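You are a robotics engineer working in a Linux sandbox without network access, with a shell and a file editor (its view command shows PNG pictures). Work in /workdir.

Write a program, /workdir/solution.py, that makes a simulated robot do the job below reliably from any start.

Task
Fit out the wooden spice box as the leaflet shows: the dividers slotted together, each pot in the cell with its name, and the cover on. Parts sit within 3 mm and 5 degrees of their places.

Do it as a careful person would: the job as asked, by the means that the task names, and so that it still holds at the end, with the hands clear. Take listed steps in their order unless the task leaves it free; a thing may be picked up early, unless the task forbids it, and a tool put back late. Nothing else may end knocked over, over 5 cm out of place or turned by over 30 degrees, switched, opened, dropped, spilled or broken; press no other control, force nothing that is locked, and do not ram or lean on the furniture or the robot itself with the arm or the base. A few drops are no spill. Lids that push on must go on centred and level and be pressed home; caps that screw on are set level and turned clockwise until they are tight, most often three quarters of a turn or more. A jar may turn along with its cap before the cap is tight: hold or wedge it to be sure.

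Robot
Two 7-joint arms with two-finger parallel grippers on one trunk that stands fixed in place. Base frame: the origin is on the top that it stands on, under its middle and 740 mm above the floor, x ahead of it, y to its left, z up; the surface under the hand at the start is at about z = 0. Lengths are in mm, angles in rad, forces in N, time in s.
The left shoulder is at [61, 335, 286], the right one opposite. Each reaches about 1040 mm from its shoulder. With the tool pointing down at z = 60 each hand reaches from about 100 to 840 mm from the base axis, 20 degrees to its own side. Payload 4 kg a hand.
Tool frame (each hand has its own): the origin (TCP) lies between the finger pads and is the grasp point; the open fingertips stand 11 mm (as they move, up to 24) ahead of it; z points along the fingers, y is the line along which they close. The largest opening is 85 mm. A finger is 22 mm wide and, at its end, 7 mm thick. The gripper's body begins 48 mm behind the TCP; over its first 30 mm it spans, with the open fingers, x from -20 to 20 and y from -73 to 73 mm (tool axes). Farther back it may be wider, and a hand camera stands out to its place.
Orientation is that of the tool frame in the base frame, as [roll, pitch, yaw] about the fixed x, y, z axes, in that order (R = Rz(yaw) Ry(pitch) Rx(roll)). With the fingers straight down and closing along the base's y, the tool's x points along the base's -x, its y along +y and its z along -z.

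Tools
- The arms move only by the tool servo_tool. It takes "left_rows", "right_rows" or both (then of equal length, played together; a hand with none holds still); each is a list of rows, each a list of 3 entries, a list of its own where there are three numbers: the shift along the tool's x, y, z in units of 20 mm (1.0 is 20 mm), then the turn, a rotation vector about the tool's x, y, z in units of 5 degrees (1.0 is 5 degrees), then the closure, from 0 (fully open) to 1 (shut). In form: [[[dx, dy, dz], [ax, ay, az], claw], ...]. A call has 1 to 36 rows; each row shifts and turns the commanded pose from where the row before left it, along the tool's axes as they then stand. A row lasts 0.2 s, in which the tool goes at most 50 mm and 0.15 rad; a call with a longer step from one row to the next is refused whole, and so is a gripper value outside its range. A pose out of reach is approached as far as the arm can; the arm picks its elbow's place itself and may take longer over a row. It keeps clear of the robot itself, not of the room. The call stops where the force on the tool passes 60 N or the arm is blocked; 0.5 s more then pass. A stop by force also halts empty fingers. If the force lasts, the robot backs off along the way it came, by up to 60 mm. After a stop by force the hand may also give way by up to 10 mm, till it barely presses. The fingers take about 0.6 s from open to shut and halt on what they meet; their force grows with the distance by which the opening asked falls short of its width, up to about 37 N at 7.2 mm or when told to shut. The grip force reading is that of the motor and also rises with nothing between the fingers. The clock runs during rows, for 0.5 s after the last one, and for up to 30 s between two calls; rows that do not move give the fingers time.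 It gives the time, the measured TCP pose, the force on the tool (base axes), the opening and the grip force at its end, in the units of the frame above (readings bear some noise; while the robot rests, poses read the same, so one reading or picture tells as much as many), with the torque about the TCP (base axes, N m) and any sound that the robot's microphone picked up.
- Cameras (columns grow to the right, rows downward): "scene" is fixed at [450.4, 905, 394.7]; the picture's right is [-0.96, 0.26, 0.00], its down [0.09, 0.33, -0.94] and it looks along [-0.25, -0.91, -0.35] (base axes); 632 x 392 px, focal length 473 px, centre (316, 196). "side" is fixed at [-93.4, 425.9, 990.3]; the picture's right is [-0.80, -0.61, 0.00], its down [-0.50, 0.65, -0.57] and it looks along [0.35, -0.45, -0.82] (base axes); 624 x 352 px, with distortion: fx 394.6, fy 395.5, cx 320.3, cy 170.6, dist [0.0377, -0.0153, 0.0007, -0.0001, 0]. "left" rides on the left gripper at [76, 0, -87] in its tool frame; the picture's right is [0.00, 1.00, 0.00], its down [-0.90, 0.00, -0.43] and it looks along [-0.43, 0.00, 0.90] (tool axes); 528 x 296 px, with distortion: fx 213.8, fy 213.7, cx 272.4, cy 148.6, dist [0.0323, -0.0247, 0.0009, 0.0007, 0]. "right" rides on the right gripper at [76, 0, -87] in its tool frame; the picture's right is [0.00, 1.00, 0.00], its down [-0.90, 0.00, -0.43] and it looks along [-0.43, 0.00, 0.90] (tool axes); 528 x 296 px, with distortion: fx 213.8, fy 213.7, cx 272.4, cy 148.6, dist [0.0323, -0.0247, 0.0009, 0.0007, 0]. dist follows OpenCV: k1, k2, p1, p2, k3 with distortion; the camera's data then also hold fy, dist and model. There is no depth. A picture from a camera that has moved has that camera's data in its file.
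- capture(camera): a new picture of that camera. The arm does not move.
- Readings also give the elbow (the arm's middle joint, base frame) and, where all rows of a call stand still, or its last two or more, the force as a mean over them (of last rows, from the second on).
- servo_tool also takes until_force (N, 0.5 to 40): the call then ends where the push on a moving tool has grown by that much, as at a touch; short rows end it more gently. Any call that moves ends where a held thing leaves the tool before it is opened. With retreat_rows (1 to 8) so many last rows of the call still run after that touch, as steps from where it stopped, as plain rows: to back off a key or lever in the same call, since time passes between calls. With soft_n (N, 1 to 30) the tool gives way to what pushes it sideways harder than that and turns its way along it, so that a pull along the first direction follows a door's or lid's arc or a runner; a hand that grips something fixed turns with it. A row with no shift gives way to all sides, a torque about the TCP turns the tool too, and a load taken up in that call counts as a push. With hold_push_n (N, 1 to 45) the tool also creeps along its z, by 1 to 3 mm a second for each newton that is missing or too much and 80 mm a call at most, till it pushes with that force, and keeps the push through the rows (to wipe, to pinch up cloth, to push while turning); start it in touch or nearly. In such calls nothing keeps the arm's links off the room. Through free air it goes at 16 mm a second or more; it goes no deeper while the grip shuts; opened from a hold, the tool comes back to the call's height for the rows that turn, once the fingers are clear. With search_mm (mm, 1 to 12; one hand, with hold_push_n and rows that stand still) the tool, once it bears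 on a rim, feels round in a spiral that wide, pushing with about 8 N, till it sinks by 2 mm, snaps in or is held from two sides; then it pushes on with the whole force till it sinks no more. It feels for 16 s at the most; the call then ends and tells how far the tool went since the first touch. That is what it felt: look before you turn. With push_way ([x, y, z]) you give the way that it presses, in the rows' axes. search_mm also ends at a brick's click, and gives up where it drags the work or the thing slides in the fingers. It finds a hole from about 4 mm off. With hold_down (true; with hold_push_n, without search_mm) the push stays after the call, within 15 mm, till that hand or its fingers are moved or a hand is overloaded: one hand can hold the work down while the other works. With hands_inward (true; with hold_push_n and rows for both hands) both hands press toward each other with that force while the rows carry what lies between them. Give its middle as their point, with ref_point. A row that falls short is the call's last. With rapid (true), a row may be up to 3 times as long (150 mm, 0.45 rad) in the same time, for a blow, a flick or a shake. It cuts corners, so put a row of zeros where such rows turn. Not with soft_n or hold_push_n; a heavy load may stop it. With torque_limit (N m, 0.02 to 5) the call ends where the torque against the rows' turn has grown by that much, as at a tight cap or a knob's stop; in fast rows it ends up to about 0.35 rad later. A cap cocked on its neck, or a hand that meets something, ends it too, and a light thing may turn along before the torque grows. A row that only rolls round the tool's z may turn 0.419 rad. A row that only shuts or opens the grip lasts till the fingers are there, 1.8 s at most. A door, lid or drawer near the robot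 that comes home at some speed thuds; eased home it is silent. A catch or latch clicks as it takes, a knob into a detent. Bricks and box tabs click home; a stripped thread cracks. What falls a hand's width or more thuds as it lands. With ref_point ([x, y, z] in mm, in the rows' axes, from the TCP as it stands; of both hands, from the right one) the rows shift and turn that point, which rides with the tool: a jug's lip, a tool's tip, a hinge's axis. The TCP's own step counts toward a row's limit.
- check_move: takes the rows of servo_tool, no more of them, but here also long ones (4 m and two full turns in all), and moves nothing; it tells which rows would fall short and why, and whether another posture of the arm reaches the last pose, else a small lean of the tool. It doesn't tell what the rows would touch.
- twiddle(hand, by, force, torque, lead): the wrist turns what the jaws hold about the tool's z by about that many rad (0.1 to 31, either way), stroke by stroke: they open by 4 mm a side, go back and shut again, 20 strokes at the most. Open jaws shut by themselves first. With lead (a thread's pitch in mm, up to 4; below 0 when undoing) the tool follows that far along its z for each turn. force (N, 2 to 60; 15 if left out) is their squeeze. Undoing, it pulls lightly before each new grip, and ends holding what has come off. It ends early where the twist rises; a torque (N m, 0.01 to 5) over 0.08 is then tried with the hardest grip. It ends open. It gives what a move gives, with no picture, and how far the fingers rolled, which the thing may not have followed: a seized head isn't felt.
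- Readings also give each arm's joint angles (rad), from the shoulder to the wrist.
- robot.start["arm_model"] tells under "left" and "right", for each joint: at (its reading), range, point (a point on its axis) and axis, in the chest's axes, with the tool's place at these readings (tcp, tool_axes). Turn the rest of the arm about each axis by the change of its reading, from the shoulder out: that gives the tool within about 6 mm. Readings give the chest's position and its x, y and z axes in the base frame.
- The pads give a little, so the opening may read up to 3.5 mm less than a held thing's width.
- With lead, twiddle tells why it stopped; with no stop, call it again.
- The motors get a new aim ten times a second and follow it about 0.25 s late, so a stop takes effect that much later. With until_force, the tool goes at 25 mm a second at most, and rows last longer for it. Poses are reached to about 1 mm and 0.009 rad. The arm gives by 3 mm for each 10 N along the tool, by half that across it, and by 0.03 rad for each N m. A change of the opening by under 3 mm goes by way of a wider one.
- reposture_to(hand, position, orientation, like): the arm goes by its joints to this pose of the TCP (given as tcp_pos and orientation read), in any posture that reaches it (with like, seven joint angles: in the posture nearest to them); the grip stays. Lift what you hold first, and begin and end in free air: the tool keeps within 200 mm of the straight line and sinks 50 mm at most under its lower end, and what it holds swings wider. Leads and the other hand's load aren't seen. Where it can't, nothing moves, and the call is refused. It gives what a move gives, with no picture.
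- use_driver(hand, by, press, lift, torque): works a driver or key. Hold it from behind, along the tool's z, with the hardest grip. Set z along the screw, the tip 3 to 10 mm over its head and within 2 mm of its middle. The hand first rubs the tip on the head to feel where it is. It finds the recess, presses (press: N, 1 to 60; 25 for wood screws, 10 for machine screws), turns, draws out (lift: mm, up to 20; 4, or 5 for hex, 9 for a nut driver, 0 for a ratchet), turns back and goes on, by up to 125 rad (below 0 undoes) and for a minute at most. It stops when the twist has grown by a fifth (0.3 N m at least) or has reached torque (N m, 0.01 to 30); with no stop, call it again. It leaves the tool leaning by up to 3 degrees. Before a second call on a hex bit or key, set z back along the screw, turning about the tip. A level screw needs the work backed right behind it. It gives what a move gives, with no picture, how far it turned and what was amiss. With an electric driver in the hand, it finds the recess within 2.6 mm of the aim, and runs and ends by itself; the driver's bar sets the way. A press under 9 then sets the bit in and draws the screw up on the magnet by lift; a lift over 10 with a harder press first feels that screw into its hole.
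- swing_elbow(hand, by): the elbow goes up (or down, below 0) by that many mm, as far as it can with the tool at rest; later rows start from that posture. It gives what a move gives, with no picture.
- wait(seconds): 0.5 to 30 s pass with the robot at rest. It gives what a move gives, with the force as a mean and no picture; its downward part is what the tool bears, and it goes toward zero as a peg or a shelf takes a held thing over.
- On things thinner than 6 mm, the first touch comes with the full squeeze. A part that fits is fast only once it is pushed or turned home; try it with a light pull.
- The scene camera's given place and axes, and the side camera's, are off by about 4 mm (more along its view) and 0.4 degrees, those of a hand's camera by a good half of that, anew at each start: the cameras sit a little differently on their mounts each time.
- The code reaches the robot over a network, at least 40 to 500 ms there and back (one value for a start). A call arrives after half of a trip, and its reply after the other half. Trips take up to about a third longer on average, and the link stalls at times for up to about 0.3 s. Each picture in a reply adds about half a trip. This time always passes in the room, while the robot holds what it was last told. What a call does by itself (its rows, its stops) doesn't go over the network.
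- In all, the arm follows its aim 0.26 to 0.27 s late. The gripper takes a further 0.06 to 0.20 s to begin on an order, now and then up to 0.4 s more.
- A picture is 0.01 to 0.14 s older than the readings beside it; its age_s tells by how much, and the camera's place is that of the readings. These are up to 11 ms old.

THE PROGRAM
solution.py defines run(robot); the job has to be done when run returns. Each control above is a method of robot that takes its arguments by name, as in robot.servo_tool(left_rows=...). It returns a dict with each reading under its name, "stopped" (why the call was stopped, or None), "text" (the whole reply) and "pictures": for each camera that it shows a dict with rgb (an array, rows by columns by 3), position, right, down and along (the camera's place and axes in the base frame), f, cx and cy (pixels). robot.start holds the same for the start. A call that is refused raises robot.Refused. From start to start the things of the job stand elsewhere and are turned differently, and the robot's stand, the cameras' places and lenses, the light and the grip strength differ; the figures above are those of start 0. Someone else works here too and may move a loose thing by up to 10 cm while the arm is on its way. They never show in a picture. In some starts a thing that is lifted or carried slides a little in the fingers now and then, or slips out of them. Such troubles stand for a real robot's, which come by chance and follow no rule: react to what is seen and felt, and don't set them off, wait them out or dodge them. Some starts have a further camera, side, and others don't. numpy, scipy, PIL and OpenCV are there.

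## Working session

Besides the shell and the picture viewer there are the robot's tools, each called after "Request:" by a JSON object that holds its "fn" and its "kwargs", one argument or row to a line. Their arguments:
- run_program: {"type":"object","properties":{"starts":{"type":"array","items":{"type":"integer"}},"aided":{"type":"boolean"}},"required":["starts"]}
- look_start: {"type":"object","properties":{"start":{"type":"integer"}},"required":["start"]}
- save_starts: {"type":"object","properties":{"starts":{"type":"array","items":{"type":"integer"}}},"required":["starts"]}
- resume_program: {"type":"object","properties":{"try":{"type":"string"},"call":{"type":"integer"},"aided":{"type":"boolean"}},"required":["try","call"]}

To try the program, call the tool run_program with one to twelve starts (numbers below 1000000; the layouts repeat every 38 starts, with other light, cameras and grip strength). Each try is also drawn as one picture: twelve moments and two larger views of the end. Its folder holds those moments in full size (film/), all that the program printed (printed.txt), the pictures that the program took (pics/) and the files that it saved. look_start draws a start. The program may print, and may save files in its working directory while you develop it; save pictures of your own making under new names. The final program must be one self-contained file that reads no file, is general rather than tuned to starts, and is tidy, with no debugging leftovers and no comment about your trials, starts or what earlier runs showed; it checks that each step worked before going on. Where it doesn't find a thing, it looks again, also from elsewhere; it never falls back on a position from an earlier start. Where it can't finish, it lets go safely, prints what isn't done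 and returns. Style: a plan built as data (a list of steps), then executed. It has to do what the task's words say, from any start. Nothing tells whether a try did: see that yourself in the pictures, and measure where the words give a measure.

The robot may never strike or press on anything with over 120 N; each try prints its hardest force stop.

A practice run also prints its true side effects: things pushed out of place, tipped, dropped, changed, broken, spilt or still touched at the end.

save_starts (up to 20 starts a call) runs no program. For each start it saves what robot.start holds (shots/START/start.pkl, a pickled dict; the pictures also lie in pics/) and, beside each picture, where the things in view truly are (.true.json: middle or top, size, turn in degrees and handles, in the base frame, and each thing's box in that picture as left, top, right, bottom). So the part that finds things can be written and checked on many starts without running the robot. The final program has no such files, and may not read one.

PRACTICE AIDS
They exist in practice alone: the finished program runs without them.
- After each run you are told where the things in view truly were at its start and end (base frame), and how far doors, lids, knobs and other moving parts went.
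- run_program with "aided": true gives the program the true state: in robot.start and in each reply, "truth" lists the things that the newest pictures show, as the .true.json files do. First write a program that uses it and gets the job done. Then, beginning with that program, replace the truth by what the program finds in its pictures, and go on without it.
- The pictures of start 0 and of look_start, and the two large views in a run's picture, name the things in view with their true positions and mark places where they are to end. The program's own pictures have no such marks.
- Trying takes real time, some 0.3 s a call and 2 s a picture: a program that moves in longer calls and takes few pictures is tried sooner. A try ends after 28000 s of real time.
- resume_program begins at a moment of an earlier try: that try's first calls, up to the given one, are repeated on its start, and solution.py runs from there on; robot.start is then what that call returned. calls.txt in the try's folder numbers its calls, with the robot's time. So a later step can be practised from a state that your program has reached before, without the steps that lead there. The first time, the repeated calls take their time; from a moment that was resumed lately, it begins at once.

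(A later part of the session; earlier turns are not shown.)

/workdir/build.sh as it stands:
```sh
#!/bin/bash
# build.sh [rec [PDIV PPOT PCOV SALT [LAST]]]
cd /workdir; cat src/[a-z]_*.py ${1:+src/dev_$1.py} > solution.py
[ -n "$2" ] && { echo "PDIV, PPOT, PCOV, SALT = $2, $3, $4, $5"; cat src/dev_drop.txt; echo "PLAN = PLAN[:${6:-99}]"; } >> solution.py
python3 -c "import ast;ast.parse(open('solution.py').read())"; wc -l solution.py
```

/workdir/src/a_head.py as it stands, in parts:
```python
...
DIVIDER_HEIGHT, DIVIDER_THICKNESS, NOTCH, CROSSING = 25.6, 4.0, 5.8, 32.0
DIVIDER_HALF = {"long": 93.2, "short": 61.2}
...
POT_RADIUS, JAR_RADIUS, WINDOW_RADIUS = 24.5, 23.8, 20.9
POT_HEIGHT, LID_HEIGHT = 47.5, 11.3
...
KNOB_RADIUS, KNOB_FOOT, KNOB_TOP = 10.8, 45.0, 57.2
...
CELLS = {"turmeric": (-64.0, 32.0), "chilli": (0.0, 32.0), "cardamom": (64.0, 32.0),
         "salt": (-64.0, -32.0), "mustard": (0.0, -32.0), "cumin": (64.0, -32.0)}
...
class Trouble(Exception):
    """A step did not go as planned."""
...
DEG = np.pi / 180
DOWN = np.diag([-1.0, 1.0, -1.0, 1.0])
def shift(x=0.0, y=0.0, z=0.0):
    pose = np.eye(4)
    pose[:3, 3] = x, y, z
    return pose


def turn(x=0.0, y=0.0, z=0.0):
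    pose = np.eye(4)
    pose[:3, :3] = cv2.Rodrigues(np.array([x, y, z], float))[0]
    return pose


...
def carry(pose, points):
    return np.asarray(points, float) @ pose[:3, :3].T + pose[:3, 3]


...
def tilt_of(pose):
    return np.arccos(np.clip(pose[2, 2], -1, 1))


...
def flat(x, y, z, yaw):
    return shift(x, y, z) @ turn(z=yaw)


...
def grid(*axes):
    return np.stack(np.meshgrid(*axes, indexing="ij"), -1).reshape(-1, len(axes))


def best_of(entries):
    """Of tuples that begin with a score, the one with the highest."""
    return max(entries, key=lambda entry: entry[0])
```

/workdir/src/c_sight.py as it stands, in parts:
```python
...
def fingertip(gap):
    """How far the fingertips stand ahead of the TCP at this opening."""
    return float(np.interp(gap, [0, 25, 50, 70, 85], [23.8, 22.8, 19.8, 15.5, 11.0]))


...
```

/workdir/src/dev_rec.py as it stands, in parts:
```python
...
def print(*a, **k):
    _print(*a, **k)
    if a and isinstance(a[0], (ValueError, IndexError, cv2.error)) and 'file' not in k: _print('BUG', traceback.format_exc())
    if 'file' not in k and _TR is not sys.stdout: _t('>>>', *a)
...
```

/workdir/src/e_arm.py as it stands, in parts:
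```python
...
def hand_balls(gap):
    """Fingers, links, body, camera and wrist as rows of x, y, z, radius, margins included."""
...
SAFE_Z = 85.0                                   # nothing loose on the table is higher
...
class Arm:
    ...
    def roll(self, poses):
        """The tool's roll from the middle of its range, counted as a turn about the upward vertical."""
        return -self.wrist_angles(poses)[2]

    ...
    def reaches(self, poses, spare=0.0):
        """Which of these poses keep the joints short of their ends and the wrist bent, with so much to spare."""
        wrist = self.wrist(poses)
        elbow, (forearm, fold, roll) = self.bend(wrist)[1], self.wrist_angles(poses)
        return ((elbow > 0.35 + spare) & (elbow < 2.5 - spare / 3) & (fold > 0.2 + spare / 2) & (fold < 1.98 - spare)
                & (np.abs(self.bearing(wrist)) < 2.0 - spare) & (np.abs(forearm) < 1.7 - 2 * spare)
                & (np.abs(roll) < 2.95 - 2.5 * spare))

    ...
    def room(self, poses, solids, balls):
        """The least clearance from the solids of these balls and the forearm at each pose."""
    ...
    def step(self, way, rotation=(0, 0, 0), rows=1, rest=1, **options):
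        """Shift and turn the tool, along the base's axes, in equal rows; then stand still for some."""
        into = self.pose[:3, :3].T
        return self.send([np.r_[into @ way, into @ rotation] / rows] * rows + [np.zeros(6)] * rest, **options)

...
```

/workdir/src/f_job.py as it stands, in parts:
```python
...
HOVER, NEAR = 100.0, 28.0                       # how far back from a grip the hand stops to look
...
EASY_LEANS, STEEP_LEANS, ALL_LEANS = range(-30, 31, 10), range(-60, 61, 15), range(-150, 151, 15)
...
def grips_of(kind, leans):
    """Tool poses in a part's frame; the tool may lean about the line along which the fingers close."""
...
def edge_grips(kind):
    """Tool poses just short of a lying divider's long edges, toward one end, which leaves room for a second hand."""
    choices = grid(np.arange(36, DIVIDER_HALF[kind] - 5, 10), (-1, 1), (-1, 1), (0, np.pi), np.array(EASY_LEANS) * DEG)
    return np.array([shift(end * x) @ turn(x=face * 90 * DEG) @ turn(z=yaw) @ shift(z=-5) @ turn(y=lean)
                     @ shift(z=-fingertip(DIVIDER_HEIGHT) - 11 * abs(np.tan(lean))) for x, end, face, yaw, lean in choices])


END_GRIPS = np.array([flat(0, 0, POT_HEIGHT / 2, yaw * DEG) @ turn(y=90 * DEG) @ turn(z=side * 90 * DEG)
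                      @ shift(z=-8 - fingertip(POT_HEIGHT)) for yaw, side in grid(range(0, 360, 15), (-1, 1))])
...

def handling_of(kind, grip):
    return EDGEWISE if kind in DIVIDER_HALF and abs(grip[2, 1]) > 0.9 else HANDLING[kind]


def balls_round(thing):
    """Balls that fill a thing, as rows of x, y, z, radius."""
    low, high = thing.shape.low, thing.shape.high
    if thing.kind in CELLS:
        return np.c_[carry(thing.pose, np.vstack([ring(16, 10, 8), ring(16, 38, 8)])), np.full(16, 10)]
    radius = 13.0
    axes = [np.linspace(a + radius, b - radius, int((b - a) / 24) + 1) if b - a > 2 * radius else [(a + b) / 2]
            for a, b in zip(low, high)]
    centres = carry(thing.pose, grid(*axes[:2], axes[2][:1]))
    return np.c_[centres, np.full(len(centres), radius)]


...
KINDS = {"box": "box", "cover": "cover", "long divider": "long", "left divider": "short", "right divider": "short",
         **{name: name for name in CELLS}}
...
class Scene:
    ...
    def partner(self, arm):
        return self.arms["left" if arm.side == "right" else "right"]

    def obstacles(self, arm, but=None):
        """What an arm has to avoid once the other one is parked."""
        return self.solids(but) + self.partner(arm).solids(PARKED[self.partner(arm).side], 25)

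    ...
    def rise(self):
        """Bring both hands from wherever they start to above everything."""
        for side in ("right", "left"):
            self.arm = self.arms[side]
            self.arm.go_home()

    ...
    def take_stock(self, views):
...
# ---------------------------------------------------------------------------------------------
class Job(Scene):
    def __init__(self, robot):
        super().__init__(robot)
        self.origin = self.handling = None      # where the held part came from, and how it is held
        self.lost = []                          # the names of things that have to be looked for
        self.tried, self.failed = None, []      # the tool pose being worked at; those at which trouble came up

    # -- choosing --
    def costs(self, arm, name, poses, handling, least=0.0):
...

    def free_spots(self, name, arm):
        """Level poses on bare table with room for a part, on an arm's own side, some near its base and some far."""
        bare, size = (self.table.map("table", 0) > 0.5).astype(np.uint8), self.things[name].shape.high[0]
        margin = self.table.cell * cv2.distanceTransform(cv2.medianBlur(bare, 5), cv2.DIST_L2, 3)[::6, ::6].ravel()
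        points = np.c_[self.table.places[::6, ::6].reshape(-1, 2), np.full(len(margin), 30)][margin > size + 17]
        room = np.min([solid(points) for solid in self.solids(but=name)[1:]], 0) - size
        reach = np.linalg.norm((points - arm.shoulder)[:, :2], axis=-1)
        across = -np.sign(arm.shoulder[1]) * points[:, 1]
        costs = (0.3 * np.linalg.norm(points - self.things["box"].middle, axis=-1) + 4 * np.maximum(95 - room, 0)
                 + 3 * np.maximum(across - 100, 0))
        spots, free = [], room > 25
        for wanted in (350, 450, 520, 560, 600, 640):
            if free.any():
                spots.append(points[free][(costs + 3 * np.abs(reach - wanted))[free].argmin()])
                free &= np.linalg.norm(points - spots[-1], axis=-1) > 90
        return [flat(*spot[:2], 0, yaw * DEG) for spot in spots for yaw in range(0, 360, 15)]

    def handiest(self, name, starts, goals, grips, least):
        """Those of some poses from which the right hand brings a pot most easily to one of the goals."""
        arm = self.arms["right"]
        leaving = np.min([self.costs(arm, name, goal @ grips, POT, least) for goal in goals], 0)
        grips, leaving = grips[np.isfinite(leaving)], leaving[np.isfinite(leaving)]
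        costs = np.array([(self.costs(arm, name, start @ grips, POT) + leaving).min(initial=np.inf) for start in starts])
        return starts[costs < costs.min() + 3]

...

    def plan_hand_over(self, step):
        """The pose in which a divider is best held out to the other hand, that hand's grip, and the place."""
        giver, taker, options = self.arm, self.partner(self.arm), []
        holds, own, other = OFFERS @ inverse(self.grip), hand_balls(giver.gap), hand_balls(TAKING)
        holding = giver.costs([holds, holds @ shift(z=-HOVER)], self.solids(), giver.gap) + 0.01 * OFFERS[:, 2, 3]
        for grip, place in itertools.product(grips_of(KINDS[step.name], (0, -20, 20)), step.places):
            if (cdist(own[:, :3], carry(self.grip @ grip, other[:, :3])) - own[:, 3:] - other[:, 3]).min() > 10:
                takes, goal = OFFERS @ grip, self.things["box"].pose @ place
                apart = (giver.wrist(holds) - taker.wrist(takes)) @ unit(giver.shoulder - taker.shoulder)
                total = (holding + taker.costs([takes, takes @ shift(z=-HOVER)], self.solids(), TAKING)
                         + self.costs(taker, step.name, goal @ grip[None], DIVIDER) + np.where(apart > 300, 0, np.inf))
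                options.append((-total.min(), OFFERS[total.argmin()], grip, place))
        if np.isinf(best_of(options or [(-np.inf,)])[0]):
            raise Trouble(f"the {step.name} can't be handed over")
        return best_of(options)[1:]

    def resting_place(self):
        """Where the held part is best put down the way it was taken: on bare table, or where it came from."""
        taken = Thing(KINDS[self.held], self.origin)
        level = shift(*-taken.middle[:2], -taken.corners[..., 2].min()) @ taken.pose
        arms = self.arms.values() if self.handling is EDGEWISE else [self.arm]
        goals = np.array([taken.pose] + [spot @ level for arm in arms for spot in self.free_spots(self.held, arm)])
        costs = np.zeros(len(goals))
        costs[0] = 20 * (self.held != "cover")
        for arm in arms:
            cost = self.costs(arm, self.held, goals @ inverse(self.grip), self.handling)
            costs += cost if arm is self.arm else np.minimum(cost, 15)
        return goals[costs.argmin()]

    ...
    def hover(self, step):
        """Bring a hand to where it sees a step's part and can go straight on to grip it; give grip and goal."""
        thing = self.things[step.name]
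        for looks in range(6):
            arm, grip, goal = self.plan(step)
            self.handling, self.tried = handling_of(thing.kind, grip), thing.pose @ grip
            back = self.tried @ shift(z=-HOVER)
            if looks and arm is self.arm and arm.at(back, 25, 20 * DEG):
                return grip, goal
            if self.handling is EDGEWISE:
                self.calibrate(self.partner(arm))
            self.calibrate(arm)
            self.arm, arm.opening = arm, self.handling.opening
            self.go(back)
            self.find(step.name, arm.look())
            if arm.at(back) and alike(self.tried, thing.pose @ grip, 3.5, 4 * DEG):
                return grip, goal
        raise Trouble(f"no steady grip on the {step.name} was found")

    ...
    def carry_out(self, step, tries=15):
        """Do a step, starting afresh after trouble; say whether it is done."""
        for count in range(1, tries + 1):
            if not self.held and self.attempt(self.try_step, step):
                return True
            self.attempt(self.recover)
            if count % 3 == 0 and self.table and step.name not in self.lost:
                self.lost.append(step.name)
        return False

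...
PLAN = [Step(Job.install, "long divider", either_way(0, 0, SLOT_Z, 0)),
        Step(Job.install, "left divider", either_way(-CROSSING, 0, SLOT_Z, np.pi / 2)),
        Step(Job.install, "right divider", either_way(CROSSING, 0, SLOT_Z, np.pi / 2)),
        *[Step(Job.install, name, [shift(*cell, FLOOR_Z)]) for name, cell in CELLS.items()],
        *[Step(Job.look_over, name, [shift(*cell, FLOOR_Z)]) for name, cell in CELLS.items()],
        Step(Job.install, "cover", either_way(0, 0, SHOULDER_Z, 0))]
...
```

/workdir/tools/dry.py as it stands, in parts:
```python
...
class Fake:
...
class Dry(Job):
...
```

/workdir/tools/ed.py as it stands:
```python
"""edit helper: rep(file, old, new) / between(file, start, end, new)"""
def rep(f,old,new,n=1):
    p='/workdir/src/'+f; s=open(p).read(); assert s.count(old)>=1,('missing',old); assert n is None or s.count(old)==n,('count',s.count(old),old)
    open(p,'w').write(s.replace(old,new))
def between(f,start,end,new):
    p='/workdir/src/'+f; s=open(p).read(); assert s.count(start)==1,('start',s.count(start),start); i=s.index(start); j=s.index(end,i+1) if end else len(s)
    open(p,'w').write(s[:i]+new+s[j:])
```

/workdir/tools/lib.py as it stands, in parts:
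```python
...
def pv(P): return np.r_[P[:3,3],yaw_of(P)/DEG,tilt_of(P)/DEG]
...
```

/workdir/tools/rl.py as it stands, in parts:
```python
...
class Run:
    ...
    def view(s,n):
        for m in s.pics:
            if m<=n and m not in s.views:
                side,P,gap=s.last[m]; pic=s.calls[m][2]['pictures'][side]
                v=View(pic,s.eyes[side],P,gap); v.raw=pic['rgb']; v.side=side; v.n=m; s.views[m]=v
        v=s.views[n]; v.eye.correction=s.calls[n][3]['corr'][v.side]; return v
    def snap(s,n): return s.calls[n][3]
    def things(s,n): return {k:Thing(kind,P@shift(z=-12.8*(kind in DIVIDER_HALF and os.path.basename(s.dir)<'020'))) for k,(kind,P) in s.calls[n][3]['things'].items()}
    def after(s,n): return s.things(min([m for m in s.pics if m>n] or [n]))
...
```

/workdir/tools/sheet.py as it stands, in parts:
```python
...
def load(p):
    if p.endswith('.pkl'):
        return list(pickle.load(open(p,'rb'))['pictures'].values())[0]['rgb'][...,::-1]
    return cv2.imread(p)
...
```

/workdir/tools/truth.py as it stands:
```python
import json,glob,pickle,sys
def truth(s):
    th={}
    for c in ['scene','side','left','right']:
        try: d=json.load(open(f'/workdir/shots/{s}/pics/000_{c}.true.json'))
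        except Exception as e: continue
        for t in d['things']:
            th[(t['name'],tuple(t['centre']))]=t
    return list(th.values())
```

View /workdir/tmp/o.png

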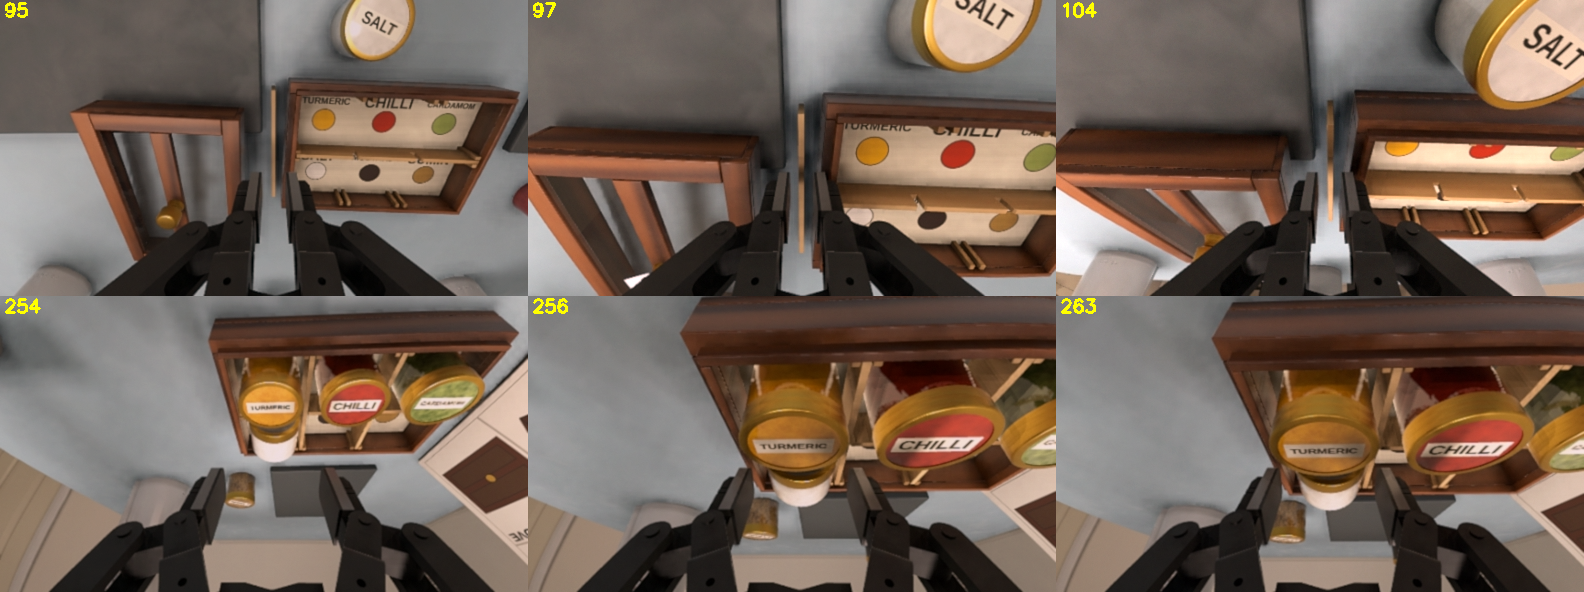

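```bash
cd /workdir && for r in runs/021_*; do grep -B2 "not between" $r/trace.txt | grep -v "^--" | sed -E 's/ J \[[^]]*\]//; s/  +/ /g; s/ F \[[^]]*\]//' | cut -c1-130 | sed "s/^/${r#runs/021_} /"; done; cat tools/dryv.sh; sed -n 1,200p tools/dry.py
```

```text
start42 #140 278s install>pick_up>step r[5] [ 790.1 -559.7 83.1] gap 50.0 
start42 #141 280s go>travel>go r[27] [ 726.1 -523. 139. ] gap 0.2 STOP stopped in row 9 (right hand): the held thing left the tool; the co
start42 >>> the turmeric is not between the fingers
start42 #174 376s install>pick_up>step r[5] [ 375.4 -478.9 66.7] gap 50.0 
start42 #175 378s go>travel>go r[18] [ 400.1 -538.5 123.5] gap 0.1 STOP stopped in row 7 (right hand): the held thing left the tool; the c
start42 >>> the turmeric is not between the fingers
start44 #279 547s pick_up>take>set_opening r[1] [ 479.5 -560. 59.5] gap 49.8 
start44 #280 550s install>pick_up>step r[5] [ 478.7 -559.3 90.4] gap 0.1 STOP stopped in row 5 (right hand): the held thing left the tool;
start44 >>> the mustard is not between the fingers
start44 #321 640s install>pick_up>step r[5] [ 302.1 -133.9 93.7] gap 38.7 
start44 #322 641s go>travel>go r[4] [ 301.2 -135. 95.6] gap 0.0 STOP stopped in row 2 (right hand): the held thing left the tool; the comm
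start44 >>> the mustard is not between the fingers
start46 #131 274s pick_up>take>set_opening r[1] [170.3 133. 45.1] gap 3.9 
start46 #132 276s install>pick_up>step r[5] [170.4 132.7 74.7] gap 0.0 STOP stopped in row 5 (right hand): the held thing left the tool; t
start46 >>> the right divider is not between the fingers
start46 #148 314s install>pick_up>step r[5] [171.2 133.6 75.2] gap 4.1 
start46 #149 317s go>travel>go r[18] [240.1 0.9 120.4] gap 0.0 STOP stopped in row 8 (right hand): the held thing left the tool; the comma
start46 >>> the right divider is not between the fingers
start46 #336 681s install>pick_up>step r[5] [251.1 -77.1 106. ] gap 22.1 
start46 #337 683s go>travel>go r[11] [ 305.2 -182.7 156.4] gap 0.0 STOP stopped in row 7 (right hand): the held thing left the tool; the c
start46 >>> the cover is not between the fingers
start50 #289 627s pick_up>take>set_opening r[1] [ 365.1 -576.8 55.5] gap 49.3 
start50 #290 630s install>pick_up>step r[5] [ 365. -577.1 85. ] gap 0.0 STOP stopped in row 5 (right hand): the held thing left the tool; 
start50 >>> the cumin is not between the fingers
start51 #256 562s install>pick_up>step r[5] [ 436.4 -733.7 84.6] gap 49.3 
start51 #257 564s go>travel>go r[34] [ 406.8 -658.4 142.5] gap 0.3 STOP stopped in row 8 (right hand): the held thing left the tool; the c
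start51 >>> the salt is not between the fingers
start54 #118 227s install>pick_up>step l[5] [464.9 325.2 74.7] gap 3.8 
start54 #119 231s go>travel>go l[18] [391.1 11.2 128.8] gap 0.2 STOP stopped in row 13 (left hand): the held thing left the tool; the comm
start54 >>> the right divider is not between the fingers
cd /workdir/tools; export OMP_NUM_THREADS=1; o=${1:-0}; (python3 -W ignore dry.py $(seq $o 2 $((o+37))) > ../tmp/d0.txt 2>&1 & python3 -W ignore dry.py $(seq $((o+1)) 2 $((o+37))) > ../tmp/d1.txt 2>&1; wait)
cat ../tmp/d0.txt ../tmp/d1.txt | grep -v '^[0-9]* OK' | sort | uniq -c | cut -c1-200; echo OK: $(cat ../tmp/d?.txt | grep -c '^[0-9]* OK')
from lib import *
from truth import truth
import time,types,sys
class Fake:
    class Refused(Exception): pass
    def __init__(s,st):
        s.start=st; s.r=dict(st); s.job=None; s.rows=0; s.calls=0; s.pics=0; s.minroom=1e9
    def servo_tool(s,left_rows=None,right_rows=None,until_force=None):
        side='left' if left_rows else 'right'; a=s.job.arms[side]; a.reading=s.r; P=a.pose; stop=None; rows=left_rows or right_rows
        assert len(rows)<=36; s.rows+=len(rows); s.calls+=1
        for d,w,c in rows:
            d=np.array(d)*20; w=np.array(w)*5*DEG; assert np.linalg.norm(d)<=50 and np.linalg.norm(w)<=.15,(d,w)
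            P=P@twist(np.r_[d,w]); j=s.job
            if until_force and j.held and (P[:3,:3]@d)[2]<0:
                t=j.things[j.held]; foot=carry(P@j.grip,[0,0,t.shape.low[2]]); foot[2]-=POT_RADIUS*np.sin(tilt_of(P@j.grip))*(t.kind in CELLS); inb=np.linalg.norm(foot[:2]-j.things['box'].pose[:2,3])<90
                if foot[2]<((SHOULDER_Z if t.kind=='cover' else FLOOR_Z) if inb else 0): stop='force'; break
        r=dict(s.r); r[side+'_tcp_pos']=P[:3,3]; r[side+'_orientation']=Rotation.from_matrix(P[:3,:3]).as_euler('xyz'); r['stopped']=stop
        r[side+'_elbow']=a.elbow(a.wrist(P)); r[side+'_finger_gap']=max(85*(1-c),(a.width or 4) if c==1 else 0); r[side+'_ft_force']=[0,0,0]; r[side+'_joint angles']=a.joints(P); s.r=r
        return r
    def reposture_to(s,hand,position,orientation,like):
        a=s.job.arms[hand]; r=dict(s.r); r[hand+'_tcp_pos']=position; r[hand+'_orientation']=orientation; s.r=a.reading=r; r[hand+'_elbow']=a.elbow(a.wrist(a.pose)); r[hand+'_joint angles']=like; return r
def _look(a): a.robot.pics+=1; return types.SimpleNamespace(tool=a.pose)
Arm.look=_look
class Dry(Job):
    def sits(s,step):
        t=s.things[step.name]; b=s.things['box']
        if t.kind in DIVIDER_HALF: s.look_again(t.middle,170)
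        if step.name in s.placed: s.look_at(t.middle,170)
        s.placed[step.name]=min(step.places,key=lambda p:np.abs(b.pose@p-t.pose)[:3,:3].sum()); t.pose=b.pose@s.placed[step.name]; return True
    def locate(s,n,v): pass
    def refine(s,*a,**k): return 1
    def check_hold(s,v):
        w=s.partner(s.arm); t=s.things[s.held]
        if t.kind in DIVIDER_HALF and w.at(PARKED[w.side]):
            s.post_watcher(); d=carry(w.pose,CAMERA_AT)-t.middle*[1,1,0]-[0,0,60]; s.log[-1]+='(%d,%.2f,%.2f)'%(np.linalg.norm(d),abs(unit(d)@t.pose[:3,1]),unit(d)[2])
    def calibrate(s,arm):
        if arm.eye.calibrated: return
        for h,sl,ro in ((200,.3,-1.5),(200,.75,0),(140,.35,0),(180,.3,1.5)): s.look_at(s.things['box'].middle,h,sl,ro,[arm])
        arm.eye.calibrated=True
    def take_stock(s,views):
        if s.things: return
        T=s.T; sh=iter(['left divider','right divider']); rng=s.rng
        L=[t for t in T if 'leaflet' in t['name']][0]; F=tpose(L)@shift(y=-96.5); s.things['leaflet']=Thing('leaflet',F@turn(x=-LEAFLET_LEAN))
        a=round((L['yaw']+90)/45)*45*DEG; w=np.array([np.cos(a),np.sin(a),0]); v=np.cross(w,[0,0,1]); s.fixed+=[wall(w,w@F[:3,3]+215),wall(v,v@F[:3,3]+float(os.environ.get('SW',790))),Thing('stand',F).distance]
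        for t in true_things(T):
            n={'long':'long divider'}.get(t.kind,t.kind) if t.kind!='short' else next(sh)
            if t.kind in CELLS and t.t['tilt']: t.pose=flat(*t.t['centre'],rng.uniform(0,6.3))@turn(y=t.t['tilt']*DEG)@shift(z=-POT_HEIGHT/2)@turn(z=rng.uniform(0,6.3))
            elif t.kind in CELLS: t.pose=t.pose@turn(z=rng.uniform(0,6.3))
            if t.kind in CELLS and not t.t['tilt'] and rng.uniform()<float(os.environ.get('INV',0)): t.pose=t.pose@shift(z=POT_HEIGHT)@DOWN
            if t.kind in CELLS and not t.t['tilt'] and rng.uniform()<float(os.environ.get('LAY',0)): t.pose=t.pose@shift(z=POT_RADIUS)@turn(y=90*DEG)@shift(z=-POT_HEIGHT/2)@turn(z=rng.uniform(0,6.3))
            s.things[n]=t
        C=Chart([],(450,-110),(540,790),4); P=np.dstack([C.places,np.zeros(C.places.shape[:2])]); ok=(P@v<v@F[:3,3]+780)&(P@w<w@F[:3,3]+200)&(P@w>w@F[:3,3]-630)
        for t in T:
            l=np.abs(carry(inverse(tpose(t)),P)); ok&=~((l[...,0]<t['size'][0]/2)&(l[...,1]<t['size'][1]/2))
        C.maps['table',0]=ok*1.; s.table=C
        for n in CELLS: s.look_at(s.things[n].middle)
    def try_step(s,step):
        if s.table is None: s.survey()
        t=s.things.get(step.name)
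        if os.environ.get('LIE') and t.kind in DIVIDER_HALF and not hasattr(t,'fell'):
            t.fell=1
            for _ in range(99):
                p=t.middle+s.rng.uniform(0,1)*(s.things['box'].middle-t.middle)+s.rng.normal(0,40,3); q=Thing(t.kind,flat(*p[:2],2,s.rng.uniform(0,6.3))@turn(x=s.rng.choice([-1,1])*np.pi/2))
                if min(so(q.corners.reshape(-1,3)).min() for so in s.solids(step.name)[1:])>12: break
            t.pose=q.pose
        return super().try_step(step)
    def seek(s,n):
        t=s.things[n]; print('   seek',n,pv(t.pose),[(k,int(so(t.corners.reshape(-1,3)).min())) for k,so in enumerate(s.solids(n)) if so(t.corners.reshape(-1,3)).min()<90])
    def hand_over(s,step):
        g=super().hand_over(step); s.log[-1]+='>%s@%s'%(s.arm.side[0],s.arm.pose[:3,3].round(-1).astype(int).tolist()); return g
    def pick_up(s,step):
        g=super().pick_up(step); lean=np.degrees(np.arccos(-s.arm.pose[2,2]))
        s.log.append(step.name[:4]+':'+s.arm.side[0]+('/%d'%lean if lean>3 else '')); return g
    def set_aside(s,g): s.log[-1]+='*'; super().set_aside(g)
import os
if os.environ.get('WHY'):
  _r=Arm.route
  def route(a,s,e,S):
    p=_r(a,s,e,S)
    if p is None:
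        print('NOROUTE',a.side,s[:3,3],s[:3,2],'roll %.1f'%a.roll(s),'->',e[:3,3],e[:3,2],'roll %.1f'%a.roll(e))
        for rb in(0,1):
            P=np.array([s]+a.sweep(shift(z=max(0,150-s[2,3]))@s,shift(z=max(0,150-e[2,3]))@e,rb)[::2]+[e]); R=np.array([a.room(P,[x],a.balls) for x in S])
            print('   ',a.reaches(P)*1,R.min(0).astype(int),R.argmin(0))
    return p
  Arm.route=route
for n in map(int,sys.argv[1:]):
    R=Fake(pickle.load(open(f'/workdir/shots/{n%38}/start.pkl','rb'))); J=Dry(R); R.job=J; J.T=truth(n%38); J.rng=np.random.default_rng(n); J.log=[]; t0=time.time()
    J.rise(); ok=all(J.carry_out(st) for st in PLAN[:3 if os.environ.get('LIE') else 99]); J.stand_clear()
    print(n,'OK' if ok else 'FAIL',' '.join(J.log),'| %ds %d calls %d pics cpu %.0f'%(R.rows*.2+R.calls*.8,R.calls,R.pics,time.time()-t0),flush=True)
```

```bash
cd /workdir/tools && cat > /tmp/e1.py <<'EOF'
from ed import *
F='f_job.py'
between(F,'# width: between the pads; opening','HOVER, NEAR =','''# width: between the pads; opening: to come and go; aim: height over its place at which a part is
# lined up; gates: heights at which it has to be free of touch; press: the force that seats it;
# slack: how far over its place it may seem to be when it is down; least: the hand's clearance.
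Handling = namedtuple("Handling", "width opening aim gates press slack least", defaults=[0])
DIVIDER = Handling(DIVIDER_THICKNESS, 15, 33, (27, 23), 8, 2.5)
EDGEWISE = DIVIDER._replace(width=DIVIDER_HEIGHT, opening=34)
POT = Handling(2 * POT_RADIUS, 58, 6, (), 5, 7)
HANDLING = {"long": DIVIDER, "short": DIVIDER, "cover": Handling(2 * KNOB_RADIUS, 44, 11, (4,), 10, 2.5),
            **dict.fromkeys(CELLS, POT)}
# Where room is short, the fingers open with less play, then grip less deep, and at last may brush a neighbour.
Pinch = namedtuple("Pinch", "play shallow least")
PINCHES = [Pinch(1.0, False, 0), Pinch(0.5, False, 0), Pinch(0.5, True, 0), Pinch(0.5, True, -2.5),
           Pinch(0.5, True, -6)]
''')
between(F,'def grips_of(kind, leans):','def edge_grips','''def grips_of(kind, leans, shallow=False):
    """Tool poses in a part's frame; the tool may lean about the line along which the fingers close."""
    grips = []
    for lean in np.array(leans) * DEG:
        slant = abs(np.sin(lean))
        if kind in DIVIDER_HALF:
            yaws, touch, beyond = (0, 180), (-18, 0, DIVIDER_HEIGHT / 2 - 9), 7 - 9 * slant - 8 * shallow
        elif kind == "cover":
            yaws, touch, beyond = range(0, 360, 30), (0, 0, KNOB_TOP - 7), 10 - 9 * slant
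        else:
            yaws, touch = range(0, 360, 15), (0, 0, POT_HEIGHT / 2 + 16 * np.cos(lean))
            beyond = 5.5 - (4 + 5 * slant) * shallow
        grips += [turn(z=yaw * DEG) @ shift(*touch) @ DOWN @ turn(y=lean)
                  @ shift(z=beyond - fingertip(HANDLING[kind].width)) for yaw in yaws]
    return np.array(grips)


''')
between(F,'END_GRIPS = np.array','OFFERS = np.array','''def end_grips(shallow):
    """Tool poses that take a lying pot by its lid and its bottom."""
    return np.array([flat(0, 0, POT_HEIGHT / 2, yaw * DEG) @ turn(y=90 * DEG) @ turn(z=side * 90 * DEG)
                     @ shift(z=(-9 if shallow else 8) - fingertip(POT_HEIGHT))
                     for yaw, side in grid(range(0, 360, 15), (-1, 1))])


''')
print(open('/workdir/src/f_job.py').read().count('END_GRIPS'))
EOF
python3 - <<'EOF'
from lib import *
# direction check of the existing end grips
G=END_GRIPS[0]; print(G.round(2)); print(carry(G,[0,0,fingertip(POT_HEIGHT)]))
EOF
cat lib.py | head -40
```

```text
[[  0.     0.     1.   -28.1 ]
 [ -1.     0.     0.     0.  ]
 [ -0.    -1.     0.    23.75]
 [  0.     0.     0.     1.  ]]
[-8.    0.   23.75]
import sys; sys.path.insert(0,'/workdir/tools')
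from dl import *
import glob as _g
for _f in sorted(_g.glob('/workdir/src/[a-z]_*.py')): exec(compile(open(_f).read(),_f,'exec'))
np.set_printoptions(precision=2,suppress=True,linewidth=200)
def views(s):
    d=data(s); E={'left':Eye(),'right':Eye()}; out=[]
    for l in d['log']:
        v=View(l['pic'],E[l['side']],l['pose'],l['gap']); v.tag=l['tag']; v.side=l['side']; v.raw=l['pic']['rgb']; out.append(v)
    return out,d['truth']
def tpose(t): return flat(t['centre'][0],t['centre'][1],t['foot_top_z'][0],t['yaw']*DEG)
def show(v,k=1.0): return np.clip(v.rgb[...,::-1]*k,0,255).astype(np.uint8)
def pixel_rays(v,step=1):
    h,w=v.free.shape; uv=grid(np.arange(0,h,step),np.arange(0,w,step))[:,::-1].astype(np.float64)
    K=np.array([[v.focal[0],0,v.centre[0]],[0,v.focal[1],v.centre[1]],[0,0,1]])
    xy=cv2.undistortPoints(uv[:,None],K,np.array(v.lens,float))[:,0]
    return np.c_[xy,np.ones(len(xy))]@v.camera[:3,:3].T
KIND={'wooden spice box':'box','glazed cover':'cover','long divider':'long','short divider':'short',**{n+' pot':n for n in CELLS}}
def true_things(T):
    out=[]
    for t in T:
        if t['name'] in KIND:
            k=KIND[t['name']]; P=tpose(t)
            if k in('long','short'): P=P@shift(z=13)
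            if k=='cover': P[2,3]=t['centre'][2]-29.5
            th=Thing(k,P); th.t=t; out.append(th)
    return out
def overlay(v,things,others=(),k=3,reach=2.5,crop=True,pad=12):
    im=cv2.resize(show(v,1.2),None,fx=k,fy=k,interpolation=cv2.INTER_CUBIC); allp=[]
    for th in things:
        P,A,m,w=find_edges(v,th,[o for o in list(others)+list(things) if o is not th],reach)
        if not len(P): continue
        uv=(v.project(P)[0]+.5)*k-.5; q=(v.project(P+m[:,None]*A/(A*A).sum(1)[:,None])[0]+.5)*k-.5; allp.append(uv)
        for a,b,ww,mm in zip(uv,q,w,m):
            c=(255,0,0) if ww<=.06 else (0,255,0) if abs(mm)<1 else (0,0,255)
            cv2.circle(im,tuple((a*16).astype(int)),14,c,-1,cv2.LINE_AA,4)
            if ww>.06: cv2.line(im,tuple((a*16).astype(int)),tuple((b*16).astype(int)),c,1,cv2.LINE_AA,4)
    if crop and allp:
        a=np.vstack(allp); lo=np.maximum(a.min(0)-pad*k,0).astype(int); hi=(a.max(0)+pad*k).astype(int); im=im[lo[1]:hi[1],lo[0]:hi[0]]
    return im
```

```bash
cd /workdir/tools && sed -i 's/beyond = 5.5 - (4 + 5 \* slant) \* shallow/beyond = 5.5 - (4 + 8.5 * slant) * shallow/; s/shift(z=(-9 if shallow else 8) - fingertip(POT_HEIGHT))/shift(z=-8 - 4 * shallow - fingertip(POT_HEIGHT))/' /tmp/e1.py && cat >> /tmp/e1.py <<'EOF'
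between(F,'def handling_of(kind, grip):','def balls_round','''def handling_of(kind, grip, pinch):
    usual = EDGEWISE if kind in DIVIDER_HALF and abs(grip[2, 1]) > 0.9 else HANDLING[kind]
    return usual._replace(opening=usual.width + pinch.play * (usual.opening - usual.width), least=pinch.least)


''')
between(F,'class Job(Scene):','    def free_spots','''Choice = namedtuple("Choice", "arm grip goal handling")


class Job(Scene):
    def __init__(self, robot):
        super().__init__(robot)
        self.origin = self.handling = None      # where the held part came from, and how it is held
        self.lost = []                          # the names of things that have to be looked for
        self.tried, self.failed = None, []      # the tool pose being worked at; those at which trouble came up

    @property
    def edgewise(self):
        return self.handling.width == EDGEWISE.width

    # -- choosing --
    def costs(self, arm, name, poses, handling):
        """How awkward it is to take or leave a part at each of these tool poses."""
        costs = arm.costs([poses, poses @ shift(z=-NEAR), poses @ shift(z=-HOVER), shift(z=SAFE_Z) @ poses],
                          self.obstacles(arm, but=name), handling.opening, handling.least)
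        for pose in self.failed:
            costs += 5 * (np.abs(poses - pose)[:, :3] < [0.3, 0.3, 0.3, 50]).all((1, 2))
        return costs

    def choose(self, name, grips, goals, pinch, arms=None, frame=shift(), rolling=False):
        """The choice of arm, grip and goal with which a part is moved most easily, or None.

        The goals are given in frame. With rolling, each is turned about the part's own axis to suit the grip.
        """
        picks, handling, options = self.things[name].pose @ grips, handling_of(KINDS[name], grips[0], pinch), []
        rolls = np.array([turn(z=-np.arctan2(grip[1, 2], grip[0, 2]) * rolling) for grip in grips])
        for arm in arms or self.arms.values():
            costs = self.costs(arm, name, picks, handling) + 1.0 * (not arm.eye.calibrated)
            costs += 0.3 * np.abs(arm.roll(picks) - arm.roll(arm.pose)) if arm is self.arm else 1.5
            costs += 1.5 * np.abs(grips[:, 1, 1]) * (name == "cover") + 2 * (name in CELLS and arm.side == "left")
            good = np.argsort(costs)[:min(np.isfinite(costs).sum(), 7000 // max(len(goals), 1))]
            for goal in goals if len(good) else ():
                total = costs[good] + self.costs(arm, name, frame @ goal @ rolls[good] @ grips[good], handling)
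                best = good[total.argmin()]
                options.append((-total.min(), Choice(arm, grips[best], goal @ rolls[best], handling)))
        score, choice = best_of(options + [(-np.inf, None)])
        return choice if np.isfinite(score) else None

''')
between(F,'    def handiest(','    def plan_hand_over','''    def handiest(self, name, starts, goals, grips, pinch):
        """Those of some poses from which the right hand brings a pot most easily to one of the goals."""
        arm, handling = self.arms["right"], handling_of(name, grips[0], pinch)
        leaving = np.min([self.costs(arm, name, goal @ grips, handling) for goal in goals], 0)
        grips, leaving = grips[np.isfinite(leaving)], leaving[np.isfinite(leaving)]
        costs = np.array([(self.costs(arm, name, start @ grips, POT) + leaving).min(initial=np.inf)
                          for start in starts])
        return starts[costs < costs.min() + 3]

    def choices_for_pot(self, step, pinch):
        """How a pot gets nearer to going in: it is stood up, or laid so that it can be, or else laid anyhow."""
        name, cell = step.name, self.things["box"].pose @ step.places[0]
        spots = np.array(self.free_spots(name, self.arms["right"]))
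        easy, steep, every = (grips_of(name, leans, pinch.shallow) for leans in (EASY_LEANS, STEEP_LEANS, ALL_LEANS))
        if len(spots):
            yield self.choose(name, steep, self.handiest(name, spots, [cell], easy, pinch), pinch)
        if len(spots) and tilt_of(self.things[name].pose) > 15 * DEG:
            yield self.choose(name, steep, spots, pinch)
            lying = spots @ shift(z=POT_RADIUS) @ turn(y=90 * DEG) @ shift(z=-POT_HEIGHT / 2)
            handy = self.handiest(name, lying, spots, steep[np.abs(steep[:, 1, 1]) > 0.99], PINCHES[0])
            for goals in (handy, lying):
                yield self.choose(name, np.r_[every, end_grips(pinch.shallow)], goals, pinch, rolling=True)

    def choices_for_divider(self, step, pinch):
        """How a lying divider is lifted, at best by the hand that doesn't have to put it in."""
        name, thing = step.name, self.things[step.name]
        slotting = self.things["box"].pose @ step.places[0] @ grips_of(thing.kind, EASY_LEANS)
        givers = [self.partner(arm) for arm in self.arms.values()
                  if np.isfinite(self.costs(arm, name, slotting, DIVIDER)).any()]
        for arms in (givers, None):
            yield self.choose(name, edge_grips(thing.kind), [thing.pose], pinch, arms)

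    def choices(self, step):
        """The ways to move a step's part, best first: straight to its place, or else by way of another pose.

        After repeated trouble, the roomier pinches are left out.
        """
        kind = KINDS[step.name]
        for pinch in PINCHES[len(self.failed) // 2 % 3:]:
            yield self.choose(step.name, grips_of(kind, EASY_LEANS, pinch.shallow), step.places, pinch,
                              frame=self.things["box"].pose)
            if kind in DIVIDER_HALF:
                yield from self.choices_for_divider(step, pinch)
            elif kind in CELLS:
                yield from self.choices_for_pot(step, pinch)

    def plan(self, step):
        for choice in filter(None, self.choices(step)):
            return choice
        raise Trouble(f"no hand can move the {step.name}")

''')
rep(F,'''            arm, grip, goal = self.plan(step)
            self.handling, self.tried = handling_of(thing.kind, grip), thing.pose @ grip
''','''            arm, grip, goal, self.handling = self.plan(step)
            self.tried = thing.pose @ grip
''')
rep(F,'self.handling is EDGEWISE','self.edgewise',None)
rep(F,'''        """Do a step, starting afresh after trouble; say whether it is done."""
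''','''        """Do a step, starting afresh after trouble; say whether it is done."""
        self.tried, self.failed = None, []
''')
EOF
python3 /tmp/e1.py; sed -i 's/^_wrap(Job, .plan., lambda s, r, st: .%s %s tool %s lean %.0f. % (st.name, r\[0\].side,/_wrap(Job, "plan", lambda s, r, st: "%s %s open %.0f least %.0f tool %s lean %.0f" % (st.name, r[0].side, r[3].opening, r[3].least,/' ../src/dev_rec.py; grep -n "_wrap(Job, .plan" ../src/dev_rec.py
cat > p28.py <<'EOF'
from rl import *
import types,time,sys
def job(run,n):
    R=Run(run); J=Job(types.SimpleNamespace(start=R.start)); J.things=R.after(n); J.placed=R.snap(n)['placed']
    ns=[m for m in R.pics if R.snap(m)['who'][-1]=='look_out'][:5]; V=[R.view(m) for m in ns]
    keep=J.things; J.things={}; J.take_stock_of_pots=lambda *a:None; J.take_stock(V); J.things=keep
    for a in J.arms.values(): a.eye.calibrated=True; a.reading=R.calls[n-1][2]
    return J
if __name__=='__main__':
  for run,n,name in (('024_start5',95,'left divider'),('024_start24',254,'salt')):
    J=job(run,n); st=[s for s in PLAN if s.name==name][0]
    for k in (0,2,4):
        J.failed=[np.eye(4)*1e3]*k; t=time.time(); c=J.plan(st); T=J.things[name].pose@c.grip
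        print(name,c.arm.side,c.handling,T[:3,3],T[:3,2],T[:3,1],'room',c.arm.room(T[None],J.obstacles(c.arm,name),hand_balls(c.handling.opening)),'goal',c.goal[:3,3],'%.1fs'%(time.time()-t))
EOF
python3 p28.py
```

```text
68:_wrap(Job, "plan", lambda s, r, st: "%s %s open %.0f least %.0f tool %s lean %.0f" % (st.name, r[0].side, r[3].opening, r[3].least, (s.things[st.name].pose @ r[1])[:3, 3], np.degrees(np.arccos(np.clip(-(s.things[st.name].pose @ r[1])[2, 2], -1, 1)))))Traceback (most recent call last):
  File "/tmp/e1.py", line 1, in <module>
    from ed import *
ModuleNotFoundError: No module named 'ed'
Traceback (most recent call last):
  File "/workdir/tools/p28.py", line 13, in <module>
    J.failed=[np.eye(4)*1e3]*k; t=time.time(); c=J.plan(st); T=J.things[name].pose@c.grip
                                                                                   ^^^^^^
AttributeError: 'tuple' object has no attribute 'grip'
```

```bash
cd /workdir/tools && PYTHONPATH=. python3 /tmp/e1.py && python3 p28.py
```

```text
1
left divider right Handling(width=4.0, opening=9.5, aim=33, gates=(27, 23), press=8, slack=2.5, least=-2.5) [355.4  -12.17  42.52] [-0. -0. -1.] [ 0.04 -1.    0.  ] room [-0.96] goal [-32.    0.   21.3] 0.3s
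left divider right Handling(width=4.0, opening=9.5, aim=33, gates=(27, 23), press=8, slack=2.5, least=-2.5) [355.4  -12.17  42.52] [-0. -0. -1.] [ 0.04 -1.    0.  ] room [-0.96] goal [-32.    0.   21.3] 0.2s
left divider right Handling(width=4.0, opening=9.5, aim=33, gates=(27, 23), press=8, slack=2.5, least=-2.5) [355.4  -12.17  42.52] [-0. -0. -1.] [ 0.04 -1.    0.  ] room [-0.96] goal [-32.    0.   21.3] 0.1s
salt right Handling(width=49.0, opening=53.5, aim=6, gates=(), press=5, slack=7, least=0) [ 269.63 -113.47   59.92] [ 0. -0. -1.] [ 1. -0.  0.] room [3.17] goal [ 343.06 -653.85   24.5 ] 10.9s
salt right Handling(width=49.0, opening=53.5, aim=6, gates=(), press=5, slack=7, least=0) [ 269.63 -113.47   59.92] [ 0. -0. -1.] [ 1. -0.  0.] room [3.17] goal [ 343.06 -653.85   24.5 ] 7.7s
salt right Handling(width=49.0, opening=53.5, aim=6, gates=(), press=5, slack=7, least=0) [ 269.63 -113.47   59.92] [ 0. -0. -1.] [ 1. -0.  0.] room [3.17] goal [ 343.06 -653.85   24.5 ] 3.9s
```

```bash
cd /workdir && time bash tools/dryv.sh 0; time LIE=1 bash tools/dryv.sh 0
```

```text
OK: 38
      4    seek right divider [ 257.91  -68.56    2.   -174.15   90.  ] [(0, 0), (18, 12)]
      1 8 FAIL long:l>r@[260, -120, 260](279,0.68,0.70) left:r>l@[220, -120, 260](279,0.70,0.70) | 254s 110 calls 33 pics cpu 5
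     15 no hand can move the right divider
OK: 37
real	0m54.792s
user	1m40.603s
sys	0m0.204s

real	0m45.392s
user	1m27.573s
sys	0m0.127s
```

```bash
cd /workdir/tools && cat > /tmp/t.py <<'EOF'
import sys,os
os.environ['LIE']='1'; sys.argv=['dry.py']
exec(open('dry.py').read())
n=8
R=Fake(pickle.load(open(f'/workdir/shots/{n%38}/start.pkl','rb'))); J=Dry(R); R.job=J; J.T=truth(n%38); J.rng=np.random.default_rng(n); J.log=[]
J.rise(); [J.carry_out(st,2) for st in PLAN[:3]]
for k,t in J.things.items(): print(k,pv(t.pose))
t=J.things['right divider']; G=t.pose@edge_grips('short')
for a in J.arms.values():
    ok=np.all([a.reaches(p,.12) for p in (G,G@shift(z=-100),shift(z=85)@G)],0); O=J.obstacles(a,'right divider')
    Rm=np.array([np.min([a.room(p,[o],hand_balls(30)) for p in (G,G@shift(z=-28),G@shift(z=-100))],0) for o in O])[:,ok]
    print(a.side,ok.sum(),np.sort(Rm.min(0))[::-1][:8],Rm.argmin(0)[np.argsort(-Rm.min(0))[:8]])
EOF
PYTHONPATH=. python3 /tmp/t.py
```

```text
Traceback (most recent call last):
  File "/tmp/t.py", line 3, in <module>
    exec(open('dry.py').read())
    ~~~~^^^^^^^^^^^^^^^^^^^^^^^
  File "<string>", line 1, in <module>
  File "/workdir/tools/lib.py", line 2, in <module>
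    from dl import *
  File "/workdir/tools/dl.py", line 1, in <module>
    import pickle,glob,numpy as np,cv2,sys
ModuleNotFoundError: No module named 'cv2'
```

```bash
cd /workdir/tools && echo $PYTHONPATH; cp /tmp/t.py t1.py; python3 t1.py
```

```text
no hand can move the right divider
no hand can move the right divider
leaflet [480.19 -69.58   0.   -43.    30.  ]
box [ 399. -279.    0.  -45.    0.]
long divider [ 399.  -279.    21.3  135.     0. ]
left divider [ 376.37 -256.37   21.3    45.      0.  ]
right divider [ 257.91  -68.56    2.   -174.15   90.  ]
turmeric [ 524.   -244.      0.   -114.97    0.  ]
chilli [ 706.   -488.     12.    140.64    0.  ]
cardamom [ 722.   -295.      0.   -139.94    0.  ]
salt [ 448.   -463.      0.    112.89    0.  ]
mustard [ 696.   -632.      0.    -88.32    0.  ]
cumin [ 678.   -385.     12.    127.68    0.  ]
cover [251.  -76.   12.5 147.    0. ]
left 84 [-7.67 -7.67 -7.99 -7.99 -8.14 -8.14 -8.14 -8.14] [18 18 18 18 18 18 18 18]
right 29 [-7.99 -8.66 -8.66 -9.03 -9.03 -9.03 -9.03 -9.03] [18 18 18 18 18 18 18 18]
```

```bash
cd /workdir && cp -r src hist/v11 && ./build.sh rec 0.25 0.45 0.3 2
```

```text
2206 solution.py
```

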